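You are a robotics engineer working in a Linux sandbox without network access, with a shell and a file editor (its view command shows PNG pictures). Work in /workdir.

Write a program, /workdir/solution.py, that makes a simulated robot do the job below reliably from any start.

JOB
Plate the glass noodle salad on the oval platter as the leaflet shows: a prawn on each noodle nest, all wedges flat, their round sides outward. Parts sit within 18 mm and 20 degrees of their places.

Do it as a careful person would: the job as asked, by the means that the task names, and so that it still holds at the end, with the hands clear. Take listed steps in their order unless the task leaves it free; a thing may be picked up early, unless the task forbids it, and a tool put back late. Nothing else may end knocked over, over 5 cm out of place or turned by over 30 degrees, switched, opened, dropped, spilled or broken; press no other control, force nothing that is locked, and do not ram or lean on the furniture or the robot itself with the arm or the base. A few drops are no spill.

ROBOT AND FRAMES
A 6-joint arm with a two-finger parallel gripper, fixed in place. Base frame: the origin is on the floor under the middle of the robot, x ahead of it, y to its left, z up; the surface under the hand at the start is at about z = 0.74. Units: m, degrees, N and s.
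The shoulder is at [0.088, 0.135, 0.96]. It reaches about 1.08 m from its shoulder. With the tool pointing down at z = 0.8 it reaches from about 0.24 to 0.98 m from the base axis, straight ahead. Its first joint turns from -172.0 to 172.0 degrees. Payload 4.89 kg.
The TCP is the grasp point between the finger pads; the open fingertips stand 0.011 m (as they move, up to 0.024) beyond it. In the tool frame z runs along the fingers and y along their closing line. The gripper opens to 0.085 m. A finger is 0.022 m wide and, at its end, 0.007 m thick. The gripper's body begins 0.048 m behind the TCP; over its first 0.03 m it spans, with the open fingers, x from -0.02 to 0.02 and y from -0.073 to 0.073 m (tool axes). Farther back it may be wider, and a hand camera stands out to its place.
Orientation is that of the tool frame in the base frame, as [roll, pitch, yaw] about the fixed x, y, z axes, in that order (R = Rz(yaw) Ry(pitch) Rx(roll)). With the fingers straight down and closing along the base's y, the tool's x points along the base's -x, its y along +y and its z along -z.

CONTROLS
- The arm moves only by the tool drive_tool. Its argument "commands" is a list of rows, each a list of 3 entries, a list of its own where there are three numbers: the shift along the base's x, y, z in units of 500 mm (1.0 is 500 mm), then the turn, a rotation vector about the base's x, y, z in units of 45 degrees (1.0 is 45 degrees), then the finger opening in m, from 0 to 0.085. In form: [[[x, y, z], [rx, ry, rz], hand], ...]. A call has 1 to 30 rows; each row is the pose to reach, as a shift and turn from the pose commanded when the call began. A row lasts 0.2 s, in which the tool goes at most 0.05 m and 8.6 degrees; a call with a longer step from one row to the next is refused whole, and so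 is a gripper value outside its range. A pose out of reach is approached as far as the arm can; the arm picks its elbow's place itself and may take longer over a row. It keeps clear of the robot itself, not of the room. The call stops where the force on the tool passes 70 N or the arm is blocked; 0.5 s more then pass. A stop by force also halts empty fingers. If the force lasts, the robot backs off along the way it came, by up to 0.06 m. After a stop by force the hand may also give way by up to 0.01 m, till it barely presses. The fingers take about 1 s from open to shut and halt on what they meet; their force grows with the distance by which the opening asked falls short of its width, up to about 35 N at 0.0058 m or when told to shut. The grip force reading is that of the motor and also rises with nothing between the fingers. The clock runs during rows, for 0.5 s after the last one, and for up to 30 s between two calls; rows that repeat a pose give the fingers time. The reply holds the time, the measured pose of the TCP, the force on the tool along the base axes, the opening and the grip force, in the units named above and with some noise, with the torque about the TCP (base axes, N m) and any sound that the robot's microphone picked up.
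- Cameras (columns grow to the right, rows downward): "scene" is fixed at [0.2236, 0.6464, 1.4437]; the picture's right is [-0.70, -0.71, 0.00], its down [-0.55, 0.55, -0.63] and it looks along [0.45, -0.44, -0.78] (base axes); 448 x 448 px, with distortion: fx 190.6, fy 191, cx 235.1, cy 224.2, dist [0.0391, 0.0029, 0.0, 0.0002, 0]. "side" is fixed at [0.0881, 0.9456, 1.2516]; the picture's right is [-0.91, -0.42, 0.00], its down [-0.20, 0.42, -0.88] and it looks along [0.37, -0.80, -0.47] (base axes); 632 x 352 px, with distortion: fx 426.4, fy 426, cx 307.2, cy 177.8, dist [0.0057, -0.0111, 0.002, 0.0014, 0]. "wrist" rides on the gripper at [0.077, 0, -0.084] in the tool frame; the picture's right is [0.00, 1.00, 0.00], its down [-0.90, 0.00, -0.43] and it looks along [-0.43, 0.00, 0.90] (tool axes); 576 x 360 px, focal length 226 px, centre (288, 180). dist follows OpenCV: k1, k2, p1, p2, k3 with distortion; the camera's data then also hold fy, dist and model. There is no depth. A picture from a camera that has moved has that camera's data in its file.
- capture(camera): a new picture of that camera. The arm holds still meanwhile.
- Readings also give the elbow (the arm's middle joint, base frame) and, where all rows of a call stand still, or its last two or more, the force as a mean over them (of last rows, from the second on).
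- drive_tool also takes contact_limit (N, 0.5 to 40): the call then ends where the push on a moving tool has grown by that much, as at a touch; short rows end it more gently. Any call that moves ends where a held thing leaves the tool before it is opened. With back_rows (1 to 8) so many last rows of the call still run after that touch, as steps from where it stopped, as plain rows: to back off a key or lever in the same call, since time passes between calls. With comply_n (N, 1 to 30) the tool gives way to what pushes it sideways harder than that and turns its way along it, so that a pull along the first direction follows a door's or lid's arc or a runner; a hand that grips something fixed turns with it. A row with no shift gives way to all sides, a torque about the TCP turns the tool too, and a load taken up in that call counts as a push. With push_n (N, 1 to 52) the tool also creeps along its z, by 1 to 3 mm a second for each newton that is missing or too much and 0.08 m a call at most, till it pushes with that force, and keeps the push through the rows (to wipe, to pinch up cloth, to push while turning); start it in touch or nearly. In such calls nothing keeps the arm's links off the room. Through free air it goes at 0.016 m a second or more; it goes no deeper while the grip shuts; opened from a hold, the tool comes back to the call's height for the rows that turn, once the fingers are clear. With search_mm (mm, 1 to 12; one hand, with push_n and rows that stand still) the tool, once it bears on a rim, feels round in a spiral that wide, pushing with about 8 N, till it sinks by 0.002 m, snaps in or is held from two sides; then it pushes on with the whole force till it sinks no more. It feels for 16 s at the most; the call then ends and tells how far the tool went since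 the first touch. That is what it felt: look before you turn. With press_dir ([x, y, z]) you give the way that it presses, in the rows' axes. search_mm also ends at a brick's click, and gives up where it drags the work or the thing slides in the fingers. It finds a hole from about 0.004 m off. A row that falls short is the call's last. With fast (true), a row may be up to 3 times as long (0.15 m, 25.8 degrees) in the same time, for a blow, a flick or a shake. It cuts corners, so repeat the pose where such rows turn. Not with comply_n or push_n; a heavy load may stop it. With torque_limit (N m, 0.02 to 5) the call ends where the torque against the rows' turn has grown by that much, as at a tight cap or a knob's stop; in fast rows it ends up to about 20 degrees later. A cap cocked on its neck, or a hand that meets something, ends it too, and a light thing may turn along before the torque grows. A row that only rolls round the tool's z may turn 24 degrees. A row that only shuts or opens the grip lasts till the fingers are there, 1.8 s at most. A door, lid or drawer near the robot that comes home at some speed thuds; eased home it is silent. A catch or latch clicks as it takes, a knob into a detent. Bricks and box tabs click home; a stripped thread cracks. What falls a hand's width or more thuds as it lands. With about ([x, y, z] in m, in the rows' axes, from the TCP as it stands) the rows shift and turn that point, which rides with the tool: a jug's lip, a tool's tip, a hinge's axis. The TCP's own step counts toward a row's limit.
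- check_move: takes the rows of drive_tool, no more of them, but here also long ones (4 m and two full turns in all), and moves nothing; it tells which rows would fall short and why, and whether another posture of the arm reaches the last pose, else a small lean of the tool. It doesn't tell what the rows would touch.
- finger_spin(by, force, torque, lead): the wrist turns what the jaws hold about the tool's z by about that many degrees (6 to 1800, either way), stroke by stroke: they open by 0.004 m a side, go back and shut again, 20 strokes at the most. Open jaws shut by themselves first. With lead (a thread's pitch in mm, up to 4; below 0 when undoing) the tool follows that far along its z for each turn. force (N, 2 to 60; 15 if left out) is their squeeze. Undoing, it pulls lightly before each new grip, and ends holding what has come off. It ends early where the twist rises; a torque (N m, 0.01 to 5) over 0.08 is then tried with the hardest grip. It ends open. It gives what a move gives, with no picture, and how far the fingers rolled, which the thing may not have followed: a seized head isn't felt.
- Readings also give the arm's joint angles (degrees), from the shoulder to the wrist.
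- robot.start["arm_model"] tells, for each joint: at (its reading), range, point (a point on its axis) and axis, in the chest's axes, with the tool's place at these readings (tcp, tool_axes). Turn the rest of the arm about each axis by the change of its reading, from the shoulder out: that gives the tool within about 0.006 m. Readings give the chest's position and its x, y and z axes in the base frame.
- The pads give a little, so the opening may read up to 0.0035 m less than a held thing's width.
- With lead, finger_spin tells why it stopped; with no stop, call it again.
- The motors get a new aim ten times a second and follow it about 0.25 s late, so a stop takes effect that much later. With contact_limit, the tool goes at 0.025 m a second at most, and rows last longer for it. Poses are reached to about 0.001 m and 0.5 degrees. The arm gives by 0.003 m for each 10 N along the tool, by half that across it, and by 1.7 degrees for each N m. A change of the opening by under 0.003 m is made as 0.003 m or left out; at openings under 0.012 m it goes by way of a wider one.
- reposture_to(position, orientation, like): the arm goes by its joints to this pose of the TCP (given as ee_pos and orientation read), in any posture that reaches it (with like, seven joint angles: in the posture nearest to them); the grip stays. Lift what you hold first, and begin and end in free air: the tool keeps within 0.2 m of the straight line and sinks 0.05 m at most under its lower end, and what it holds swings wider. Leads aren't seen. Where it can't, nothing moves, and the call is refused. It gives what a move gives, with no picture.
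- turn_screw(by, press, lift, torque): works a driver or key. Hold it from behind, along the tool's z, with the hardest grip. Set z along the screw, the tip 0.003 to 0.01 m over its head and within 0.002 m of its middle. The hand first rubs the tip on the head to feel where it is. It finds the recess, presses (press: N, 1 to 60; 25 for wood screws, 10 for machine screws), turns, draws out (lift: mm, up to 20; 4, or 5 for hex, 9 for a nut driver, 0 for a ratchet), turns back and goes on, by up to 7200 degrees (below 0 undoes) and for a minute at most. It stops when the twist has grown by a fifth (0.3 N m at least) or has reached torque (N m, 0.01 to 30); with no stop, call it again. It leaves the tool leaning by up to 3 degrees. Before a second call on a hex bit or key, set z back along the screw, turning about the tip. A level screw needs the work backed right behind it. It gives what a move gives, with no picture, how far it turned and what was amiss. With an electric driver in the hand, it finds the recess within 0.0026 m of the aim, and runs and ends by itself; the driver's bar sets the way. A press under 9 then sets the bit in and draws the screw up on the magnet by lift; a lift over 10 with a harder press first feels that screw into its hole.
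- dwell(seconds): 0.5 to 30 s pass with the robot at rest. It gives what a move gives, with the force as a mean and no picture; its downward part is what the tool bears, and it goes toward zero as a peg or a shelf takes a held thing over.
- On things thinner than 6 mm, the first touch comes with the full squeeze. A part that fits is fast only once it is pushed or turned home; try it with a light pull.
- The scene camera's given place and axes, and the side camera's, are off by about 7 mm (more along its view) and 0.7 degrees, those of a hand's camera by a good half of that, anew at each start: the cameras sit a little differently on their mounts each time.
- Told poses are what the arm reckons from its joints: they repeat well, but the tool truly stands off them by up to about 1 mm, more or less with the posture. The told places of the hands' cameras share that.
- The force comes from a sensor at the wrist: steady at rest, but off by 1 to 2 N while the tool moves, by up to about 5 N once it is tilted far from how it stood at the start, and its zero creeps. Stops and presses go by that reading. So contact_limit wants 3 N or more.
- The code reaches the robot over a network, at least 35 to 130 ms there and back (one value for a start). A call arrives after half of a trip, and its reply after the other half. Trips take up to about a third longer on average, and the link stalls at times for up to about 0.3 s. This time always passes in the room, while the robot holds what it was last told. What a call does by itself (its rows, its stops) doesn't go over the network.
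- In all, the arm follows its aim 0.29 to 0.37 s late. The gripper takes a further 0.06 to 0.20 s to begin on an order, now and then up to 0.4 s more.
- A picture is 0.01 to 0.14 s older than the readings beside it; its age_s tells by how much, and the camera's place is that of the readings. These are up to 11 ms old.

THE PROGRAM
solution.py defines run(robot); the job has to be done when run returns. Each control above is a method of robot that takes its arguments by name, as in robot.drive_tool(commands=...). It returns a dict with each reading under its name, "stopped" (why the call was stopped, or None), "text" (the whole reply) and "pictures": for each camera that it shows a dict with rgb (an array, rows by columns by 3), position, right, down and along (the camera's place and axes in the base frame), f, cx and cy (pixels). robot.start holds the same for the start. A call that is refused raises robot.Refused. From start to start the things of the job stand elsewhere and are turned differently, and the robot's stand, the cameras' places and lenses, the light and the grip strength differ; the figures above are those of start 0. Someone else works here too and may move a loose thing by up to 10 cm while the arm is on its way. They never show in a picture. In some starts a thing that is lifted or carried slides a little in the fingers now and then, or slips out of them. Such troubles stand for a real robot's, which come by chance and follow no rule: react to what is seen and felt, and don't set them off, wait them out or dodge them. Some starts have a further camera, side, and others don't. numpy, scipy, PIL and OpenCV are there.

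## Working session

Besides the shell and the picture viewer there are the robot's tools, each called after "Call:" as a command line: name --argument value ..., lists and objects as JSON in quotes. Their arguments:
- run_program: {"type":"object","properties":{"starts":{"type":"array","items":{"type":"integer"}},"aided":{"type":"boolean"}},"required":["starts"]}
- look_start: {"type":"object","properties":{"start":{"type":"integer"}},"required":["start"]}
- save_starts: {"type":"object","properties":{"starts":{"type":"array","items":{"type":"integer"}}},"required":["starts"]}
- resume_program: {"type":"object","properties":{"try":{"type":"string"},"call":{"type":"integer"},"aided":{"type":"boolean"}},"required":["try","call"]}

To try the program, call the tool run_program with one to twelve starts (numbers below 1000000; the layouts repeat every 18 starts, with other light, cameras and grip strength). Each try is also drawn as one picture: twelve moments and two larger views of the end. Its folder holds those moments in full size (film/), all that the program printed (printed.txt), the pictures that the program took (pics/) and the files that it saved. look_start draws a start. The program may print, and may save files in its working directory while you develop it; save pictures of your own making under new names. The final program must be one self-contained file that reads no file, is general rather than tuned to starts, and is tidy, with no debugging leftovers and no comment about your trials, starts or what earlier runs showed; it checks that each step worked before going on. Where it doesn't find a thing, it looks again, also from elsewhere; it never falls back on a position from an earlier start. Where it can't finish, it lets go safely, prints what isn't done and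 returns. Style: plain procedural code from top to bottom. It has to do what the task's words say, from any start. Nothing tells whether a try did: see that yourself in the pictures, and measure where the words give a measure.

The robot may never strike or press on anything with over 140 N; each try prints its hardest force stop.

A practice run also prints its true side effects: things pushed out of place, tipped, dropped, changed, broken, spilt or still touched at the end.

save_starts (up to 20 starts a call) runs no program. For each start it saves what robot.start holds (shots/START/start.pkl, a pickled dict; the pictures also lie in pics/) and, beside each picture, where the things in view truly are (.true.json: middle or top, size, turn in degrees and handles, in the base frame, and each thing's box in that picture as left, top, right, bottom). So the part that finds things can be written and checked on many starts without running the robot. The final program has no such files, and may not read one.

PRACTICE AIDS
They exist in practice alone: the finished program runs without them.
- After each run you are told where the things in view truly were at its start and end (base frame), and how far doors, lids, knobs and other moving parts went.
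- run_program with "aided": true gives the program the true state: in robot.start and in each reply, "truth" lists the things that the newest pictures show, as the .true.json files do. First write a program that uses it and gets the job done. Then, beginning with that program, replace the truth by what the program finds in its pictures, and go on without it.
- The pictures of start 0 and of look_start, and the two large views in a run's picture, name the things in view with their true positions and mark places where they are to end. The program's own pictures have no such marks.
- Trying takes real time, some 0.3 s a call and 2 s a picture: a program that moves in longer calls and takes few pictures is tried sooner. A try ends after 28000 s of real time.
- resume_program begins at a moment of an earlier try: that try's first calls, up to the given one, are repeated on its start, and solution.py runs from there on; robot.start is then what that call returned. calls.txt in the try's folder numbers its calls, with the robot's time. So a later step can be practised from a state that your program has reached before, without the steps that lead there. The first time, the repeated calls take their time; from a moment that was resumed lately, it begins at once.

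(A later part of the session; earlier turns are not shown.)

Call:
run_program --starts '[36,54,72,90,53,71]' --aided true

```text
start 36: the program ran to its end; ended at 295 s after 186 calls; force stops 0; side effects: none; picture: runs/012_start36/film.png
truly, at the start (base frame, m): oval platter middle [0.522, 0.136, 0.751], turned -90.0 degrees; glass noodle nest middle [0.342, 0.039, 0.753], turned 121.0 degrees; prawn middle [0.631, -0.082, 0.757], turned 17.0 degrees; glass noodle nest middle [0.459, -0.113, 0.763], turned 34.0 degrees; prawn middle [0.534, -0.198, 0.757], turned -6.0 degrees; glass noodle nest middle [0.687, -0.319, 0.753], turned -42.0 degrees; prawn middle [0.323, -0.123, 0.752], turned 87.0 degrees; tomato wedge middle [0.338, 0.253, 0.746], turned -136.0 degrees; onion wedge middle [0.381, 0.513, 0.756], turned -24.0 degrees; tomato wedge middle [0.472, 0.383, 0.756], turned 117.0 degrees; onion wedge middle [0.452, 0.47, 0.756], turned -90.0 degrees; tomato wedge middle [0.528, 0.38, 0.756], turned -73.0 degrees; onion wedge middle [0.531, 0.445, 0.756], turned -34.0 degrees; tomato wedge middle [0.341, 0.16, 0.746], turned 120.0 degrees; onion wedge middle [0.317, 0.492, 0.746], turned 104.0 degrees; lime wedge middle [0.528, -0.282, 0.756], turned -103.0 degrees
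truly, at the end (base frame, m): oval platter middle [0.522, 0.136, 0.751], turned -90.0 degrees; glass noodle nest middle [0.342, 0.039, 0.753], turned 121.0 degrees; prawn middle [0.631, -0.082, 0.757], turned 17.0 degrees; glass noodle nest middle [0.459, -0.113, 0.763], turned 34.0 degrees; prawn middle [0.534, -0.198, 0.757], turned -6.0 degrees; glass noodle nest middle [0.687, -0.319, 0.753], turned -42.0 degrees; prawn middle [0.323, -0.123, 0.752], turned 87.0 degrees; tomato wedge middle [0.338, 0.253, 0.746], turned -136.0 degrees; onion wedge middle [0.393, 0.383, 0.756], turned -30.0 degrees; tomato wedge middle [0.472, 0.383, 0.756], turned 117.0 degrees; onion wedge middle [0.452, 0.47, 0.756], turned -90.0 degrees; tomato wedge middle [0.528, 0.38, 0.756], turned -73.0 degrees; onion wedge middle [0.531, 0.445, 0.756], turned -34.0 degrees; tomato wedge middle [0.341, 0.16, 0.746], turned 120.0 degrees; onion wedge middle [0.576, 0.056, 0.752], turned -90.0 degrees; lime wedge middle [0.528, -0.282, 0.756], turned -103.0 degrees
. time 291.2 real 345
. time 294.7 real 347

start 54: the program ran to its end; ended at 326 s after 192 calls; force stops 0; side effects: none; picture: runs/012_start54/film.png
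truly, at the start (base frame, m): oval platter middle [0.522, 0.136, 0.751], turned -90.0 degrees; glass noodle nest middle [0.342, 0.039, 0.753], turned 121.0 degrees; prawn middle [0.631, -0.082, 0.757], turned 17.0 degrees; glass noodle nest middle [0.459, -0.114, 0.763], turned 34.0 degrees; prawn middle [0.534, -0.199, 0.757], turned -6.0 degrees; glass noodle nest middle [0.687, -0.32, 0.753], turned -42.0 degrees; prawn middle [0.323, -0.123, 0.752], turned 87.0 degrees; tomato wedge middle [0.338, 0.253, 0.746], turned -136.0 degrees; onion wedge middle [0.381, 0.513, 0.756], turned -24.0 degrees; tomato wedge middle [0.472, 0.383, 0.756], turned 117.0 degrees; onion wedge middle [0.452, 0.47, 0.756], turned -90.0 degrees; tomato wedge middle [0.528, 0.38, 0.756], turned -73.0 degrees; onion wedge middle [0.531, 0.445, 0.756], turned -34.0 degrees; tomato wedge middle [0.341, 0.16, 0.746], turned 120.0 degrees; onion wedge middle [0.317, 0.492, 0.746], turned 104.0 degrees; lime wedge middle [0.528, -0.282, 0.756], turned -103.0 degrees
truly, at the end (base frame, m): oval platter middle [0.522, 0.136, 0.751], turned -90.0 degrees; glass noodle nest middle [0.342, 0.039, 0.753], turned 121.0 degrees; prawn middle [0.631, -0.082, 0.757], turned 17.0 degrees; glass noodle nest middle [0.459, -0.114, 0.763], turned 34.0 degrees; prawn middle [0.534, -0.199, 0.757], turned -6.0 degrees; glass noodle nest middle [0.687, -0.32, 0.753], turned -42.0 degrees; prawn middle [0.323, -0.123, 0.752], turned 87.0 degrees; tomato wedge middle [0.338, 0.253, 0.746], turned -136.0 degrees; onion wedge middle [0.378, -0.194, 0.756], turned -30.0 degrees; tomato wedge middle [0.472, 0.383, 0.756], turned 117.0 degrees; onion wedge middle [0.452, 0.47, 0.756], turned -90.0 degrees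; tomato wedge middle [0.528, 0.38, 0.756], turned -73.0 degrees; onion wedge middle [0.531, 0.445, 0.756], turned -34.0 degrees; tomato wedge middle [0.341, 0.16, 0.746], turned 120.0 degrees; onion wedge middle [0.579, 0.059, 0.752], turned -90.0 degrees; lime wedge middle [0.528, -0.282, 0.756], turned -103.0 degrees
. time 317.4 real 382
. time 326.0 real 388

start 72: the program ran to its end; ended at 148 s after 77 calls; force stops 0; side effects: none; picture: runs/012_start72/film.png
truly, at the start (base frame, m): oval platter middle [0.522, 0.136, 0.751], turned -90.0 degrees; glass noodle nest middle [0.342, 0.039, 0.753], turned 121.0 degrees; prawn middle [0.631, -0.082, 0.757], turned 17.0 degrees; glass noodle nest middle [0.459, -0.114, 0.763], turned 34.0 degrees; prawn middle [0.534, -0.199, 0.757], turned -6.0 degrees; glass noodle nest middle [0.687, -0.32, 0.753], turned -42.0 degrees; prawn middle [0.323, -0.123, 0.752], turned 87.0 degrees; tomato wedge middle [0.338, 0.253, 0.746], turned -136.0 degrees; onion wedge middle [0.381, 0.513, 0.756], turned -24.0 degrees; tomato wedge middle [0.472, 0.383, 0.756], turned 117.0 degrees; onion wedge middle [0.452, 0.47, 0.756], turned -90.0 degrees; tomato wedge middle [0.528, 0.38, 0.756], turned -73.0 degrees; onion wedge middle [0.531, 0.445, 0.756], turned -34.0 degrees; tomato wedge middle [0.341, 0.16, 0.746], turned 120.0 degrees; onion wedge middle [0.317, 0.492, 0.746], turned 104.0 degrees; lime wedge middle [0.528, -0.282, 0.756], turned -103.0 degrees
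truly, at the end (base frame, m): oval platter middle [0.522, 0.136, 0.751], turned -90.0 degrees; glass noodle nest middle [0.342, 0.039, 0.753], turned 121.0 degrees; prawn middle [0.631, -0.082, 0.757], turned 17.0 degrees; glass noodle nest middle [0.459, -0.114, 0.763], turned 34.0 degrees; prawn middle [0.534, -0.199, 0.757], turned -6.0 degrees; glass noodle nest middle [0.687, -0.32, 0.753], turned -42.0 degrees; prawn middle [0.323, -0.123, 0.752], turned 87.0 degrees; tomato wedge middle [0.338, 0.253, 0.746], turned -136.0 degrees; onion wedge middle [0.381, 0.513, 0.756], turned -24.0 degrees; tomato wedge middle [0.472, 0.383, 0.756], turned 117.0 degrees; onion wedge middle [0.452, 0.47, 0.756], turned -90.0 degrees; tomato wedge middle [0.528, 0.38, 0.756], turned -73.0 degrees; onion wedge middle [0.531, 0.445, 0.756], turned -34.0 degrees; tomato wedge middle [0.341, 0.16, 0.746], turned 120.0 degrees; onion wedge middle [0.579, 0.057, 0.752], turned -90.0 degrees; lime wedge middle [0.528, -0.282, 0.756], turned -103.0 degrees
. time 144.6 real 215
. time 148.3 real 218

start 90: the program ran to its end; ended at 154 s after 78 calls; force stops 0; side effects: none; picture: runs/012_start90/film.png
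truly, at the start (base frame, m): oval platter middle [0.522, 0.136, 0.751], turned -90.0 degrees; glass noodle nest middle [0.342, 0.039, 0.753], turned 121.0 degrees; prawn middle [0.631, -0.082, 0.757], turned 17.0 degrees; glass noodle nest middle [0.459, -0.113, 0.763], turned 34.0 degrees; prawn middle [0.534, -0.198, 0.757], turned -6.0 degrees; glass noodle nest middle [0.687, -0.319, 0.753], turned -42.0 degrees; prawn middle [0.323, -0.123, 0.752], turned 87.0 degrees; tomato wedge middle [0.338, 0.253, 0.746], turned -136.0 degrees; onion wedge middle [0.381, 0.513, 0.756], turned -24.0 degrees; tomato wedge middle [0.472, 0.383, 0.756], turned 117.0 degrees; onion wedge middle [0.452, 0.47, 0.756], turned -90.0 degrees; tomato wedge middle [0.528, 0.38, 0.756], turned -73.0 degrees; onion wedge middle [0.531, 0.445, 0.756], turned -34.0 degrees; tomato wedge middle [0.341, 0.16, 0.746], turned 120.0 degrees; onion wedge middle [0.317, 0.492, 0.746], turned 104.0 degrees; lime wedge middle [0.528, -0.282, 0.756], turned -103.0 degrees
truly, at the end (base frame, m): oval platter middle [0.522, 0.136, 0.751], turned -90.0 degrees; glass noodle nest middle [0.342, 0.039, 0.753], turned 121.0 degrees; prawn middle [0.631, -0.082, 0.757], turned 17.0 degrees; glass noodle nest middle [0.459, -0.113, 0.763], turned 34.0 degrees; prawn middle [0.534, -0.198, 0.757], turned -6.0 degrees; glass noodle nest middle [0.687, -0.319, 0.753], turned -42.0 degrees; prawn middle [0.323, -0.123, 0.752], turned 87.0 degrees; tomato wedge middle [0.338, 0.253, 0.746], turned -136.0 degrees; onion wedge middle [0.381, 0.513, 0.756], turned -24.0 degrees; tomato wedge middle [0.472, 0.383, 0.756], turned 117.0 degrees; onion wedge middle [0.452, 0.47, 0.756], turned -90.0 degrees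; tomato wedge middle [0.528, 0.38, 0.756], turned -73.0 degrees; onion wedge middle [0.531, 0.445, 0.756], turned -34.0 degrees; tomato wedge middle [0.341, 0.16, 0.746], turned 120.0 degrees; onion wedge middle [0.579, 0.059, 0.752], turned -91.0 degrees; lime wedge middle [0.528, -0.282, 0.756], turned -103.0 degrees
. time 151.2 real 204
. time 153.8 real 206

start 53: the program ran to its end; ended at 326 s after 193 calls; force stops 0; side effects: none; picture: runs/012_start53/film.png
truly, at the start (base frame, m): oval platter middle [0.366, 0.478, 0.751], turned -145.0 degrees; glass noodle nest middle [0.403, 0.192, 0.763], turned 155.0 degrees; prawn middle [0.467, 0.082, 0.747], turned 142.0 degrees; glass noodle nest middle [0.51, 0.267, 0.763], turned -56.0 degrees; prawn middle [0.581, 0.216, 0.757], turned -46.0 degrees; glass noodle nest middle [0.778, 0.259, 0.76], turned -147.0 degrees; prawn middle [0.747, 0.146, 0.747], turned -108.0 degrees; tomato wedge middle [0.249, 0.612, 0.751], turned 152.0 degrees; onion wedge middle [0.012, 0.606, 0.756], turned -15.0 degrees; tomato wedge middle [0.157, 0.624, 0.756], turned -62.0 degrees; onion wedge middle [0.093, 0.687, 0.756], turned -45.0 degrees; tomato wedge middle [0.211, 0.677, 0.756], turned -28.0 degrees; onion wedge middle [0.14, 0.702, 0.756], turned 137.0 degrees; tomato wedge middle [0.272, 0.878, 0.746], turned -76.0 degrees; onion wedge middle [0.179, 0.856, 0.754], turned -106.0 degrees; lime wedge middle [0.659, 0.197, 0.756], turned -95.0 degrees
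truly, at the end (base frame, m): oval platter middle [0.366, 0.478, 0.751], turned -145.0 degrees; glass noodle nest middle [0.403, 0.192, 0.763], turned 155.0 degrees; prawn middle [0.467, 0.082, 0.747], turned 142.0 degrees; glass noodle nest middle [0.51, 0.267, 0.763], turned -56.0 degrees; prawn middle [0.581, 0.216, 0.757], turned -46.0 degrees; glass noodle nest middle [0.416, 0.511, 0.759], turned -143.0 degrees; prawn middle [0.747, 0.146, 0.747], turned -108.0 degrees; tomato wedge middle [0.464, 0.477, 0.752], turned -145.0 degrees; onion wedge middle [0.012, 0.606, 0.756], turned -15.0 degrees; tomato wedge middle [0.157, 0.624, 0.756], turned -62.0 degrees; onion wedge middle [0.093, 0.687, 0.756], turned -45.0 degrees; tomato wedge middle [0.211, 0.677, 0.756], turned -28.0 degrees; onion wedge middle [0.14, 0.702, 0.756], turned 137.0 degrees; tomato wedge middle [0.272, 0.878, 0.746], turned -76.0 degrees; onion wedge middle [0.179, 0.856, 0.754], turned -106.0 degrees; lime wedge middle [0.659, 0.197, 0.756], turned -95.0 degrees
. time 322.2 real 385
. time 325.5 real 387

start 71: the program ran to its end; ended at 309 s after 187 calls; force stops 0; side effects: none; picture: runs/012_start71/film.png
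truly, at the start (base frame, m): oval platter middle [0.366, 0.478, 0.751], turned -145.0 degrees; glass noodle nest middle [0.403, 0.192, 0.763], turned 155.0 degrees; prawn middle [0.467, 0.082, 0.747], turned 142.0 degrees; glass noodle nest middle [0.51, 0.267, 0.763], turned -56.0 degrees; prawn middle [0.581, 0.216, 0.757], turned -46.0 degrees; glass noodle nest middle [0.778, 0.259, 0.76], turned -147.0 degrees; prawn middle [0.747, 0.146, 0.747], turned -108.0 degrees; tomato wedge middle [0.249, 0.612, 0.751], turned 152.0 degrees; onion wedge middle [0.012, 0.606, 0.756], turned -15.0 degrees; tomato wedge middle [0.157, 0.624, 0.756], turned -62.0 degrees; onion wedge middle [0.093, 0.687, 0.756], turned -45.0 degrees; tomato wedge middle [0.211, 0.677, 0.756], turned -28.0 degrees; onion wedge middle [0.14, 0.702, 0.756], turned 137.0 degrees; tomato wedge middle [0.272, 0.878, 0.746], turned -76.0 degrees; onion wedge middle [0.179, 0.856, 0.754], turned -106.0 degrees; lime wedge middle [0.659, 0.197, 0.756], turned -95.0 degrees
truly, at the end (base frame, m): oval platter middle [0.366, 0.478, 0.751], turned -145.0 degrees; glass noodle nest middle [0.403, 0.192, 0.763], turned 155.0 degrees; prawn middle [0.467, 0.082, 0.747], turned 142.0 degrees; glass noodle nest middle [0.51, 0.267, 0.763], turned -56.0 degrees; prawn middle [0.581, 0.216, 0.757], turned -46.0 degrees; glass noodle nest middle [0.413, 0.513, 0.759], turned -129.0 degrees; prawn middle [0.747, 0.146, 0.747], turned -108.0 degrees; tomato wedge middle [0.463, 0.48, 0.752], turned -145.0 degrees; onion wedge middle [0.012, 0.606, 0.756], turned -15.0 degrees; tomato wedge middle [0.157, 0.624, 0.756], turned -62.0 degrees; onion wedge middle [0.093, 0.687, 0.756], turned -45.0 degrees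; tomato wedge middle [0.211, 0.677, 0.756], turned -28.0 degrees; onion wedge middle [0.14, 0.702, 0.756], turned 137.0 degrees; tomato wedge middle [0.272, 0.878, 0.746], turned -76.0 degrees; onion wedge middle [0.179, 0.856, 0.754], turned -106.0 degrees; lime wedge middle [0.659, 0.197, 0.756], turned -95.0 degrees
. time 305.0 real 379
. time 308.5 real 381
```

```bash
cd /workdir; for s in 36 54 72 90 53 71; do echo "== $s"; tail -n +6 runs/012_start$s/trace.txt | grep -v "^\. platter\|^\. time" | sed -E 's/stopped in row [0-9]+: the force on the tool changed[^[]*/TOUCH /' | awk '/^\. grip/{printf "%s ", $5; g=1; next} {if(g) print ""; g=0; print substr($0,1,135)}'; done
```

```text
== 36
. forced lengthwise
. step ('onion', 0.078, 0.056, 0) 0 65.1
. look0 onion[315, 491, 746] y105 t0 s1.76 err[-2, -1, 0],1,t0 | onion[379, 513, 756] y-23 t0 s1.93 err[-2, 0, 0],1,t0
. plan onion cost 10.4 width 0.0460 entry 0.0590 snug False lean 0 rel [0.0, -0.0094, 0.0259] goal [0.578, 0.0568, 0.7526] 
. down None [-0.3576, -0.0768, -0.36] [-0.2, -0.2, -0.2]
[0.9] [0.3] [1.7] 
. held onion None f2.1 true [2.0, -0.3, -0.3] y-1 t0
. held onion None f1.8 true [2.1, -0.6, -0.5] y-0 t1
. placed [-0.5501, -0.3501, -0.2] None [0.1, -0.2, 0.0] 1.4
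. look1 onion[575, 56, 752] y-90 t0 s1.61 err[-1, 0, 0],0,t0
. step ('onion', 0.078, 0.056, 0) 1 145.3
. look2 onion[380, 512, 756] y-23 t0 s1.71 err[-1, -1, 0],1,t0 | onion[451, 470, 756] y-89 t0 s1.62 err[-1, 0, 0],1,t0
. plan onion cost 1.4 width 0.0210 entry 0.0340 snug False lean 0 rel [0.0005, -0.0001, 0.0198] goal [0.3925, 0.3834, 0.7566] STAGE
. down None [-0.0048, 0.2238, 0.636] [0.2, -0.6, 0.0]
[0.1] [1.6] 
. held onion None f1.0 true [-0.9, -0.2, -0.3] y0 t0
. held onion None f0.7 true [-0.5, -0.2, -0.5] y-0 t0
. placed [0.1371, -0.0549, 0.4] None [0.3, -0.5, 0.2] 0.7
. look3 onion[393, 382, 756] y-30 t0 s1.76 err[0, -1, 0],0,t0
. step ('onion', 0.078, 0.056, 0) 2 181.6
. look4 onion[393, 382, 756] y-29 t0 s1.70 err[0, -1, 0],1,t0
. plan onion cost 1.3 width 0.0210 entry 0.0340 snug False lean 0 rel [0.0005, -0.0001, 0.0198] goal [0.3925, 0.3834, 0.7566] STAGE
. down None [0.5696, 0.2675, 0.536] [0.3, -0.6, 0.1]
[0.0] [1.5] 
. held onion None f1.7 true [-0.0, -0.1, -0.3] y-0 t0
. held onion None f1.9 true [-0.1, 0.1, -0.2] y0 t1
. placed [-0.0629, 0.5451, 0.0] None [0.0, -0.6, 0.0] 2.0
. look5 onion[391, 383, 756] y-29 t0 s1.77 err[-1, -1, 0],1,t0
. step ('onion', 0.078, 0.056, 0) 3 214.6
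. look6 onion[392, 383, 756] y-29 t0 s1.69 err[0, -1, 0],1,t0
. plan onion cost 1.3 width 0.0210 entry 0.0340 snug False lean 0 rel [0.0005, -0.0001, 0.0198] goal [0.3925, 0.3834, 0.7566] STAGE
. down None [-0.777, -0.1592, 0.336] [0.4, -0.2, -0.3]
[0.1] [0.1] [1.7] 
. held onion None f2.1 true [-1.4, -0.1, -0.1] y0 t0
. held onion None f1.4 true [-1.2, -0.1, -0.8] y0 t0
. placed [0.2371, 0.2451, 0.5] None [0.3, -0.3, -0.3] 2.2
. look7 onion[393, 382, 756] y-30 t0 s1.44 err[-1, -1, 0],0,t0
. step ('onion', 0.078, 0.056, 0) 4 252.7
. look8 onion[393, 382, 756] y-30 t0 s1.63 err[-1, -1, 0],0,t0
. plan onion cost 1.3 width 0.0210 entry 0.0340 snug False lean 0 rel [0.0005, -0.0001, 0.0198] goal [0.3925, 0.3834, 0.7566] STAGE
. down None [0.4951, 0.2187, -0.064] [-0.1, -0.4, -0.2]
[0.6] [0.2] [2.2] 
. held onion None f2.7 true [-0.7, 0.1, -0.5] y-0 t0
. held onion None f2.1 true [-0.4, -0.5, -0.8] y0 t1
. placed [0.3371, 0.2451, 0.7] None [-0.3, -0.2, 0.3] 2.4
. look9 onion[392, 383, 756] y-29 t0 s1.67 err[-1, 0, 0],1,t0
. end ('onion', 0.078, 0.056, 0) [79.3 52.6] 0 0 1.61 0
== 54
. step ('onion', 0.078, 0.056, 0) 0 69.5
. look0 onion[318, 492, 746] y104 t0 s1.63 err[1, 0, 0],0,t0 | onion[381, 513, 756] y-23 t0 s1.79 err[0, 0, 0],1,t0
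. plan onion cost 6.4 width 0.0210 entry 0.0340 snug True lean 0 rel [0.0005, -0.0001, 0.028] goal [0.579, 0.0578, 0.7527] 
. down None [-0.3538, 0.6469, -1.264] [0.1, 0.2, 1.1]
[0.7] [1.5] 
. held onion None f1.0 true [-0.4, 0.5, 0.8] y0 t0
. held onion None f1.0 true [-1.0, 0.1, 0.8] y-0 t0
. placed [-0.0854, 0.1162, 0.2] None [0.5, -0.2, 0.5] 0.9
. look1 onion[579, 60, 752] y-90 t0 s1.59 err[0, 1, 0],0,t0 | lime[550, 72, 755] y-2 t90 s0.86
. step ('onion', 0.078, 0.056, 0) 1 144.4
. look2 onion[381, 513, 756] y-23 t0 s1.76 err[0, 0, 0],1,t0
. plan onion cost 2.0 width 0.0210 entry 0.0340 snug False lean 0 rel [0.0005, -0.0001, 0.0198] goal [0.3769, -0.1945, 0.7567] STAGE
. down None [0.2616, 0.5246, -0.364] [0.3, 0.3, 0.6]
[0.3] [0.0] [1.6] 
. held onion None f1.9 true [-0.3, -0.2, 0.3] y-0 t0
. held onion None f1.8 true [-0.2, -0.3, 0.2] y0 t0
. placed [0.3534, -0.1379, 1.1] None [0.0, 0.0, 0.7] 1.7
. look3 onion[377, -194, 756] y-30 t0 s1.74 err[-1, 1, 0],0,t0
. step ('onion', 0.078, 0.056, 0) 2 200.2
. look4 onion[377, -194, 756] y-30 t0 s1.69 err[-1, 1, 0],0,t0
. plan onion cost 1.3 width 0.0210 entry 0.0340 snug False lean 0 rel [0.0005, -0.0001, 0.0198] goal [0.3769, -0.1945, 0.7567] STAGE
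. down None [0.0713, -0.8631, -0.364] [0.0, -0.1, 0.8]
[0.2] [0.0] [1.1] 
. held onion None f2.0 true [0.6, -0.4, -0.7] y-0 t0
. held onion None f2.0 true [-0.0, -0.1, 0.6] y0 t0
. placed [-0.1466, 0.6621, -0.4] None [0.4, 0.3, 1.1] 1.2
. look5 onion[377, -193, 756] y-29 t0 s1.82 err[0, 1, 0],1,t0
. step ('onion', 0.078, 0.056, 0) 3 240.1
. look6 onion[377, -193, 756] y-29 t0 s1.71 err[0, 1, 0],1,t0
. plan onion cost 1.3 width 0.0210 entry 0.0340 snug False lean 0 rel [0.0005, -0.0001, 0.0198] goal [0.3769, -0.1945, 0.7567] STAGE
. down None [0.078, 0.2991, -0.164] [0.1, 0.3, 0.9]
[0.6] [0.0] [1.8] 
. held onion None f1.9 true [0.2, -0.1, -0.6] y-0 t0
. held onion None f1.1 true [0.9, -0.4, 0.1] y-0 t0
. placed [0.0534, -0.5379, -0.1] None [0.4, -0.4, 0.6] 1.2
. look7 onion[377, -194, 756] y-30 t0 s1.88 err[-1, 1, 0],0,t0
. step ('onion', 0.078, 0.056, 0) 4 278.2
. look8 onion[377, -194, 756] y-29 t0 s1.58 err[-1, 1, 0],1,t0
. plan onion cost 1.3 width 0.0210 entry 0.0340 snug False lean 0 rel [0.0005, -0.0001, 0.0198] goal [0.3769, -0.1945, 0.7567] STAGE
. down None [0.1766, -0.4876, -0.264] [-0.2, 0.2, 0.6]
[0.2] [0.0] [1.4] 
. held onion None f1.5 true [1.1, -0.3, -0.2] y-1 t0
. held onion None f1.5 true [1.0, -0.6, -0.6] y-0 t0
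. placed [0.4534, 0.1621, 0.6] None [-0.2, 0.2, 0.4] 1.7
. look9 onion[378, -193, 756] y-29 t0 s1.61 err[0, 1, 0],1,t0
. end ('onion', 0.078, 0.056, 0) [75.7 56.1] 0 0 1.59 0
== 72
. step ('onion', 0.078, 0.056, 0) 0 65.3
. look0 onion[318, 492, 747] y103 t0 s1.87 err[1, 0, 1],-1,t0 | onion[382, 512, 757] y-24 t0 s1.68 err[1, -1, 1],0,t0
. plan onion cost 6.4 width 0.0210 entry 0.0340 snug True lean 0 rel [0.0005, -0.0001, 0.028] goal [0.5792, 0.0568, 0.7532] 
. short TOUCH [0.3181, 0.4927, 0.7734] [0.0, 0.7, 1.1] 0.0335 0.0 111.3 [0.0001, -0.0002, -0.0012] [48.5, 29.2, 0.0, 114.4, 143.6, 90.1
. down None [-0.137, -0.0077, -0.164] [0.4, 0.2, 1.0]
[0.1] [0.1] [1.4] 
. held onion None f1.8 true [0.0, 0.1, 0.7] y-0 t0
. held onion None f1.6 true [-0.3, 0.3, 0.7] y-0 t0
. placed [0.3968, -0.0719, 0.3] None [0.3, 0.7, 1.0] 1.7
. look1 onion[581, 56, 753] y-90 t0 s1.44 err[2, -1, 1],-0,t0 | lime[552, 72, 756] y-3 t90 s0.79
. end ('onion', 0.078, 0.056, 0) [78.5 57.8] 0 0 1.44 0
== 90
. forced lengthwise
. step ('onion', 0.078, 0.056, 0) 0 69.6
. look0 onion[318, 493, 746] y104 t0 s1.72 err[1, 1, 0],0,t0 | onion[382, 514, 756] y-24 t0 s1.84 err[1, 1, 0],0,t0
. plan onion cost 10.4 width 0.0460 entry 0.0590 snug False lean 0 rel [0.0, -0.0094, 0.0259] goal [0.579, 0.0586, 0.7528] 
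. down None [-0.3107, -0.2957, 0.04] [0.5, -0.1, 0.2]
[0.1] [1.1] [1.6] 
. held onion None f1.7 true [-1.5, 0.2, 0.1] y-1 t0
. held onion None f1.5 true [-1.1, 0.1, -0.2] y-1 t1
. placed [-0.0365, 0.2295, -0.3] None [0.2, -0.1, 0.4] 1.5
. look1 onion[580, 59, 752] y-91 t0 s1.69 err[1, 0, 0],-0,t0
. end ('onion', 0.078, 0.056, 0) [77.2 57. ] -1 0 1.69 0
== 53
. step ('lime', 0.118, -0.022, -90) 0 68.9
. look0 lime[739, 193, 750] y-138 t90 s1.18 | prawn[747, 148, 747] y-106 t0 s1.24 err[0, 2, 0],2,t0
. plan lime cost 4.2 width 0.0130 entry 0.0260 snug True lean 0 rel [-0.0036, -0.0, 0.0254] goal [0.6415, 0.2862, 0.7601] STAGE
. down None [0.1509, -0.1138, -0.892] [-0.2, -0.1, 2.9]
[0.1] [1.7] 
. held lime None f1.7 []
. held lime None f2.0 []
. placed [-0.2041, -0.4786, -0.5] None [-0.3, 0.0, 0.3] 1.7
. look1 lime[643, 287, 760] y30 t90 s1.23
. step ('lime', 0.118, -0.022, -90) 1 139.0
. look2 lime[643, 286, 760] y-150 t90 s1.22
. push 0.06 [0.6526, 0.2683, 0.7821] [0.6699, 0.2378, 0.7867]
. look3 lime[656, 262, 760] y-151 t90 s1.13
. step ('lime', 0.118, -0.022, -90) 2 160.9
. look4 lime[656, 262, 760] y29 t90 s1.26 | lime[660, 199, 757] y-95 t0 s1.79 err[1, 2, 1],-0,t0
. push 0.06 [0.6462, 0.2798, 0.7821] [0.6292, 0.3104, 0.7867]
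. look5 lime[643, 285, 760] y28 t90 s1.10 | lime[659, 198, 757] y-95 t0 s1.48 err[0, 1, 1],-0,t0
. step ('lime', 0.118, -0.022, -90) 3 188.2
. look6 lime[643, 285, 760] y29 t90 s1.27
. push 0.06 [0.6331, 0.3031, 0.7821] [0.6162, 0.3339, 0.7867]
. look7 lime[630, 308, 760] y28 t90 s1.16
. step ('lime', 0.118, -0.022, -90) 4 210.9
. look8 lime[630, 308, 760] y28 t90 s1.39
. push 0.06 [0.6397, 0.2899, 0.7821] [0.656, 0.2589, 0.7867]
. look9 lime[641, 287, 760] y-153 t90 s1.16
. step ('nest', 0.058, 0.0, 0) 0 231.8
. look10 nest[779, 262, 760] y-1 t18 s1.64 err[1, 3, 0],0,t19
. plan nest cost 1.7 width 0.0520 entry 0.0650 snug False lean 18 rel [0.0, 0.0, 0.0126] goal [0.4148, 0.5118, 0.7596] 
. down None [-1.018, -0.3711, 0.6309] [-0.1, -0.4, 0.0]
[0.2] [0.0] [1.2] 
. held nest None f1.2 true [1.0, -2.2, 1.3] y-146 t19
. held nest None f1.5 true [0.2, -1.2, 1.0] y-147 t2
. placed [0.0321, -0.0366, 0.179] None [-0.1, 0.2, 0.6] 0.5
. look11 nest[416, 511, 759] y0 t0 s1.72 err[0, 0, 0],0,t0
. step ('tomato', 0.078, -0.056, 180) 0 276.2
. look12 tomato[248, 613, 751] y151 t17 s1.55 err[-1, 1, 0],-1,t15 | tomato[210, 678, 757] y-29 t0 s1.93 err[-1, 1, 1],-1,t0
. plan tomato cost 2.4 width 0.0250 entry 0.0380 snug False lean 17 rel [-0.0035, -0.0001, 0.0222] goal [0.4632, 0.4773, 0.7531] 
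. down None [-0.7128, 0.0157, 0.6074] [0.1, -0.1, 0.1]
[0.2] [0.1] [0.8] 
. held tomato None f1.3 true [-1.5, 0.5, -0.1] y-1 t15
. held tomato None f0.8 true [-0.4, -1.7, 0.0] y0 t2
. placed [-0.1801, 0.3102, 0.3182] None [0.0, -0.2, 0.2] 1.4
. look13 tomato[464, 477, 753] y-145 t0 s1.53 err[0, 0, 1],-0,t0 | nest[416, 512, 759] y0 t0 s1.65 err[0, 1, 0],0,t0
. end ('nest', 0.058, 0.0, 0) [59.2 -0.8] 0 0 1.65 0
. end ('tomato', 0.078, -0.056, 180) [ 79.1 -56.5] 0 0 1.53 0
== 71
. step ('lime', 0.118, -0.022, -90) 0 66.9
. look0 lime[737, 193, 749] y43 t90 s1.40 | prawn[746, 148, 746] y-107 t0 s1.33 err[-1, 2, -1],1,t0
. plan lime cost 3.7 width 0.0130 entry 0.0260 snug True lean 0 rel [0.0044, -0.0, 0.0254] goal [0.6406, 0.2879, 0.7593] STAGE
. down None [-0.6401, -0.4276, -0.592] [0.2, 0.5, 0.6]
[0.6] [1.7] 
. held lime None f1.6 []
. held lime None f1.3 []
. placed [0.0657, 0.0773, -0.5] None [-0.3, -0.2, 0.4] 1.9
. look1 lime[641, 289, 759] y30 t90 s1.39
. step ('lime', 0.118, -0.022, -90) 1 133.8
. look2 lime[641, 289, 759] y30 t90 s1.47
. push 0.06 [0.6302, 0.3066, 0.7813] [0.6125, 0.3369, 0.7859]
. look3 lime[627, 313, 759] y30 t90 s1.32
. step ('lime', 0.118, -0.022, -90) 2 153.9
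. look4 lime[626, 313, 759] y30 t90 s1.45
. push 0.06 [0.6366, 0.295, 0.7813] [0.6541, 0.2647, 0.7859]
. look5 lime[641, 286, 759] y-150 t90 s1.28
. step ('lime', 0.118, -0.022, -90) 3 179.0
. look6 lime[641, 286, 759] y30 t90 s1.44
. push 0.06 [0.6309, 0.3036, 0.7813] [0.6133, 0.3338, 0.7859]
. look7 lime[628, 309, 759] y30 t90 s1.30
. step ('lime', 0.118, -0.022, -90) 4 204.2
. look8 lime[628, 310, 759] y30 t90 s1.44
. push 0.06 [0.6377, 0.2918, 0.7813] [0.6552, 0.2614, 0.7859]
. look9 lime[638, 290, 759] y-150 t90 s1.18
. step ('nest', 0.058, 0.0, 0) 0 229.2
. look10 nest[776, 260, 758] y-1 t14 s1.86 err[-2, 1, -2],0,t19
. plan nest cost 1.7 width 0.0518 entry 0.0648 snug False lean 14 rel [-0.0, -0.0, 0.0127] goal [0.4119, 0.5126, 0.7588] 
. down None [-0.0183, 0.1664, 0.6691] [0.4, 0.1, 0.0]
[1.3] 
. held nest None f1.2 true [1.0, 0.2, -2.7] y-149 t18
. held nest None f1.4 true [1.1, 0.3, -2.2] y-150 t9
. placed [0.5536, -0.0952, -0.4041] None [0.2, -0.3, -0.3] 1.0
. look11 nest[412, 513, 758] y0 t0 s1.63 err[-1, 0, -1],0,t0
. step ('tomato', 0.078, -0.056, 180) 0 261.5
. look12 tomato[248, 612, 750] y153 t16 s1.65 err[-1, 0, -1],1,t15 | tomato[209, 677, 756] y-28 t0 s1.94 err[-2, 0, 0],0,t0
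. plan tomato cost 1.8 width 0.0250 entry 0.0380 snug False lean 16 rel [0.0005, -0.0001, 0.0222] goal [0.4609, 0.479, 0.7523] 
. down None [0.0458, 0.3494, -0.4502] [-0.4, -0.1, 0.0]
[0.6] [0.3] [1.3] 
. held tomato None f1.2 true [-1.3, 0.3, -0.7] y-0 t15
. held tomato None f1.1 true [-1.1, -0.6, -0.8] y-0 t1
. placed [0.3385, 0.2978, 0.1324] None [-0.2, 0.4, 0.2] 0.8
. look13 tomato[462, 480, 752] y-143 t0 s1.78 err[-1, 0, 0],2,t0 | nest[411, 513, 758] y0 t0 s1.82 err[-2, 0, -1],0,t0
. end ('nest', 0.058, 0.0, 0) [57.8  0.9] 0 0 1.82 0
. end ('tomato', 0.078, -0.056, 180) [ 79.5 -55.3] 1 0 1.78 0
```

```bash
cd /workdir && ./build.sh && cat build.sh && wc -l src/*.py && ls runs exp
```

```text
#!/bin/sh
cd /workdir; cat src/*.py > sol.py; cp sol.py solution.py
  119 src/a_head.py
   90 src/b_shapes.py
  138 src/c_views.py
  212 src/d_room.py
  199 src/e_parts.py
  163 src/f_arm.py
  168 src/g_survey.py
  197 src/h_grasp.py
  306 src/i_main.py
   45 src/z_trace.py
 1637 total
exp:
drops.py
focus.py
grip.py

runs:
002_start0
003_start0
004_start0
005_start0
005_start13
005_start2
005_start5
006_start0
006_start1
006_start2
006_start3
006_start4
006_start5
006_start6
006_start7
006_start8
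007_start10
007_start11
007_start12
007_start13
007_start14
007_start15
007_start16
007_start17
007_start9
008_start3
009_start0
009_start17
009_start6
009_start8
010_start0
010_start8
011_start18
011_start27
011_start30
011_start35
012_start36
012_start53
012_start54
012_start71
012_start72
012_start90
```

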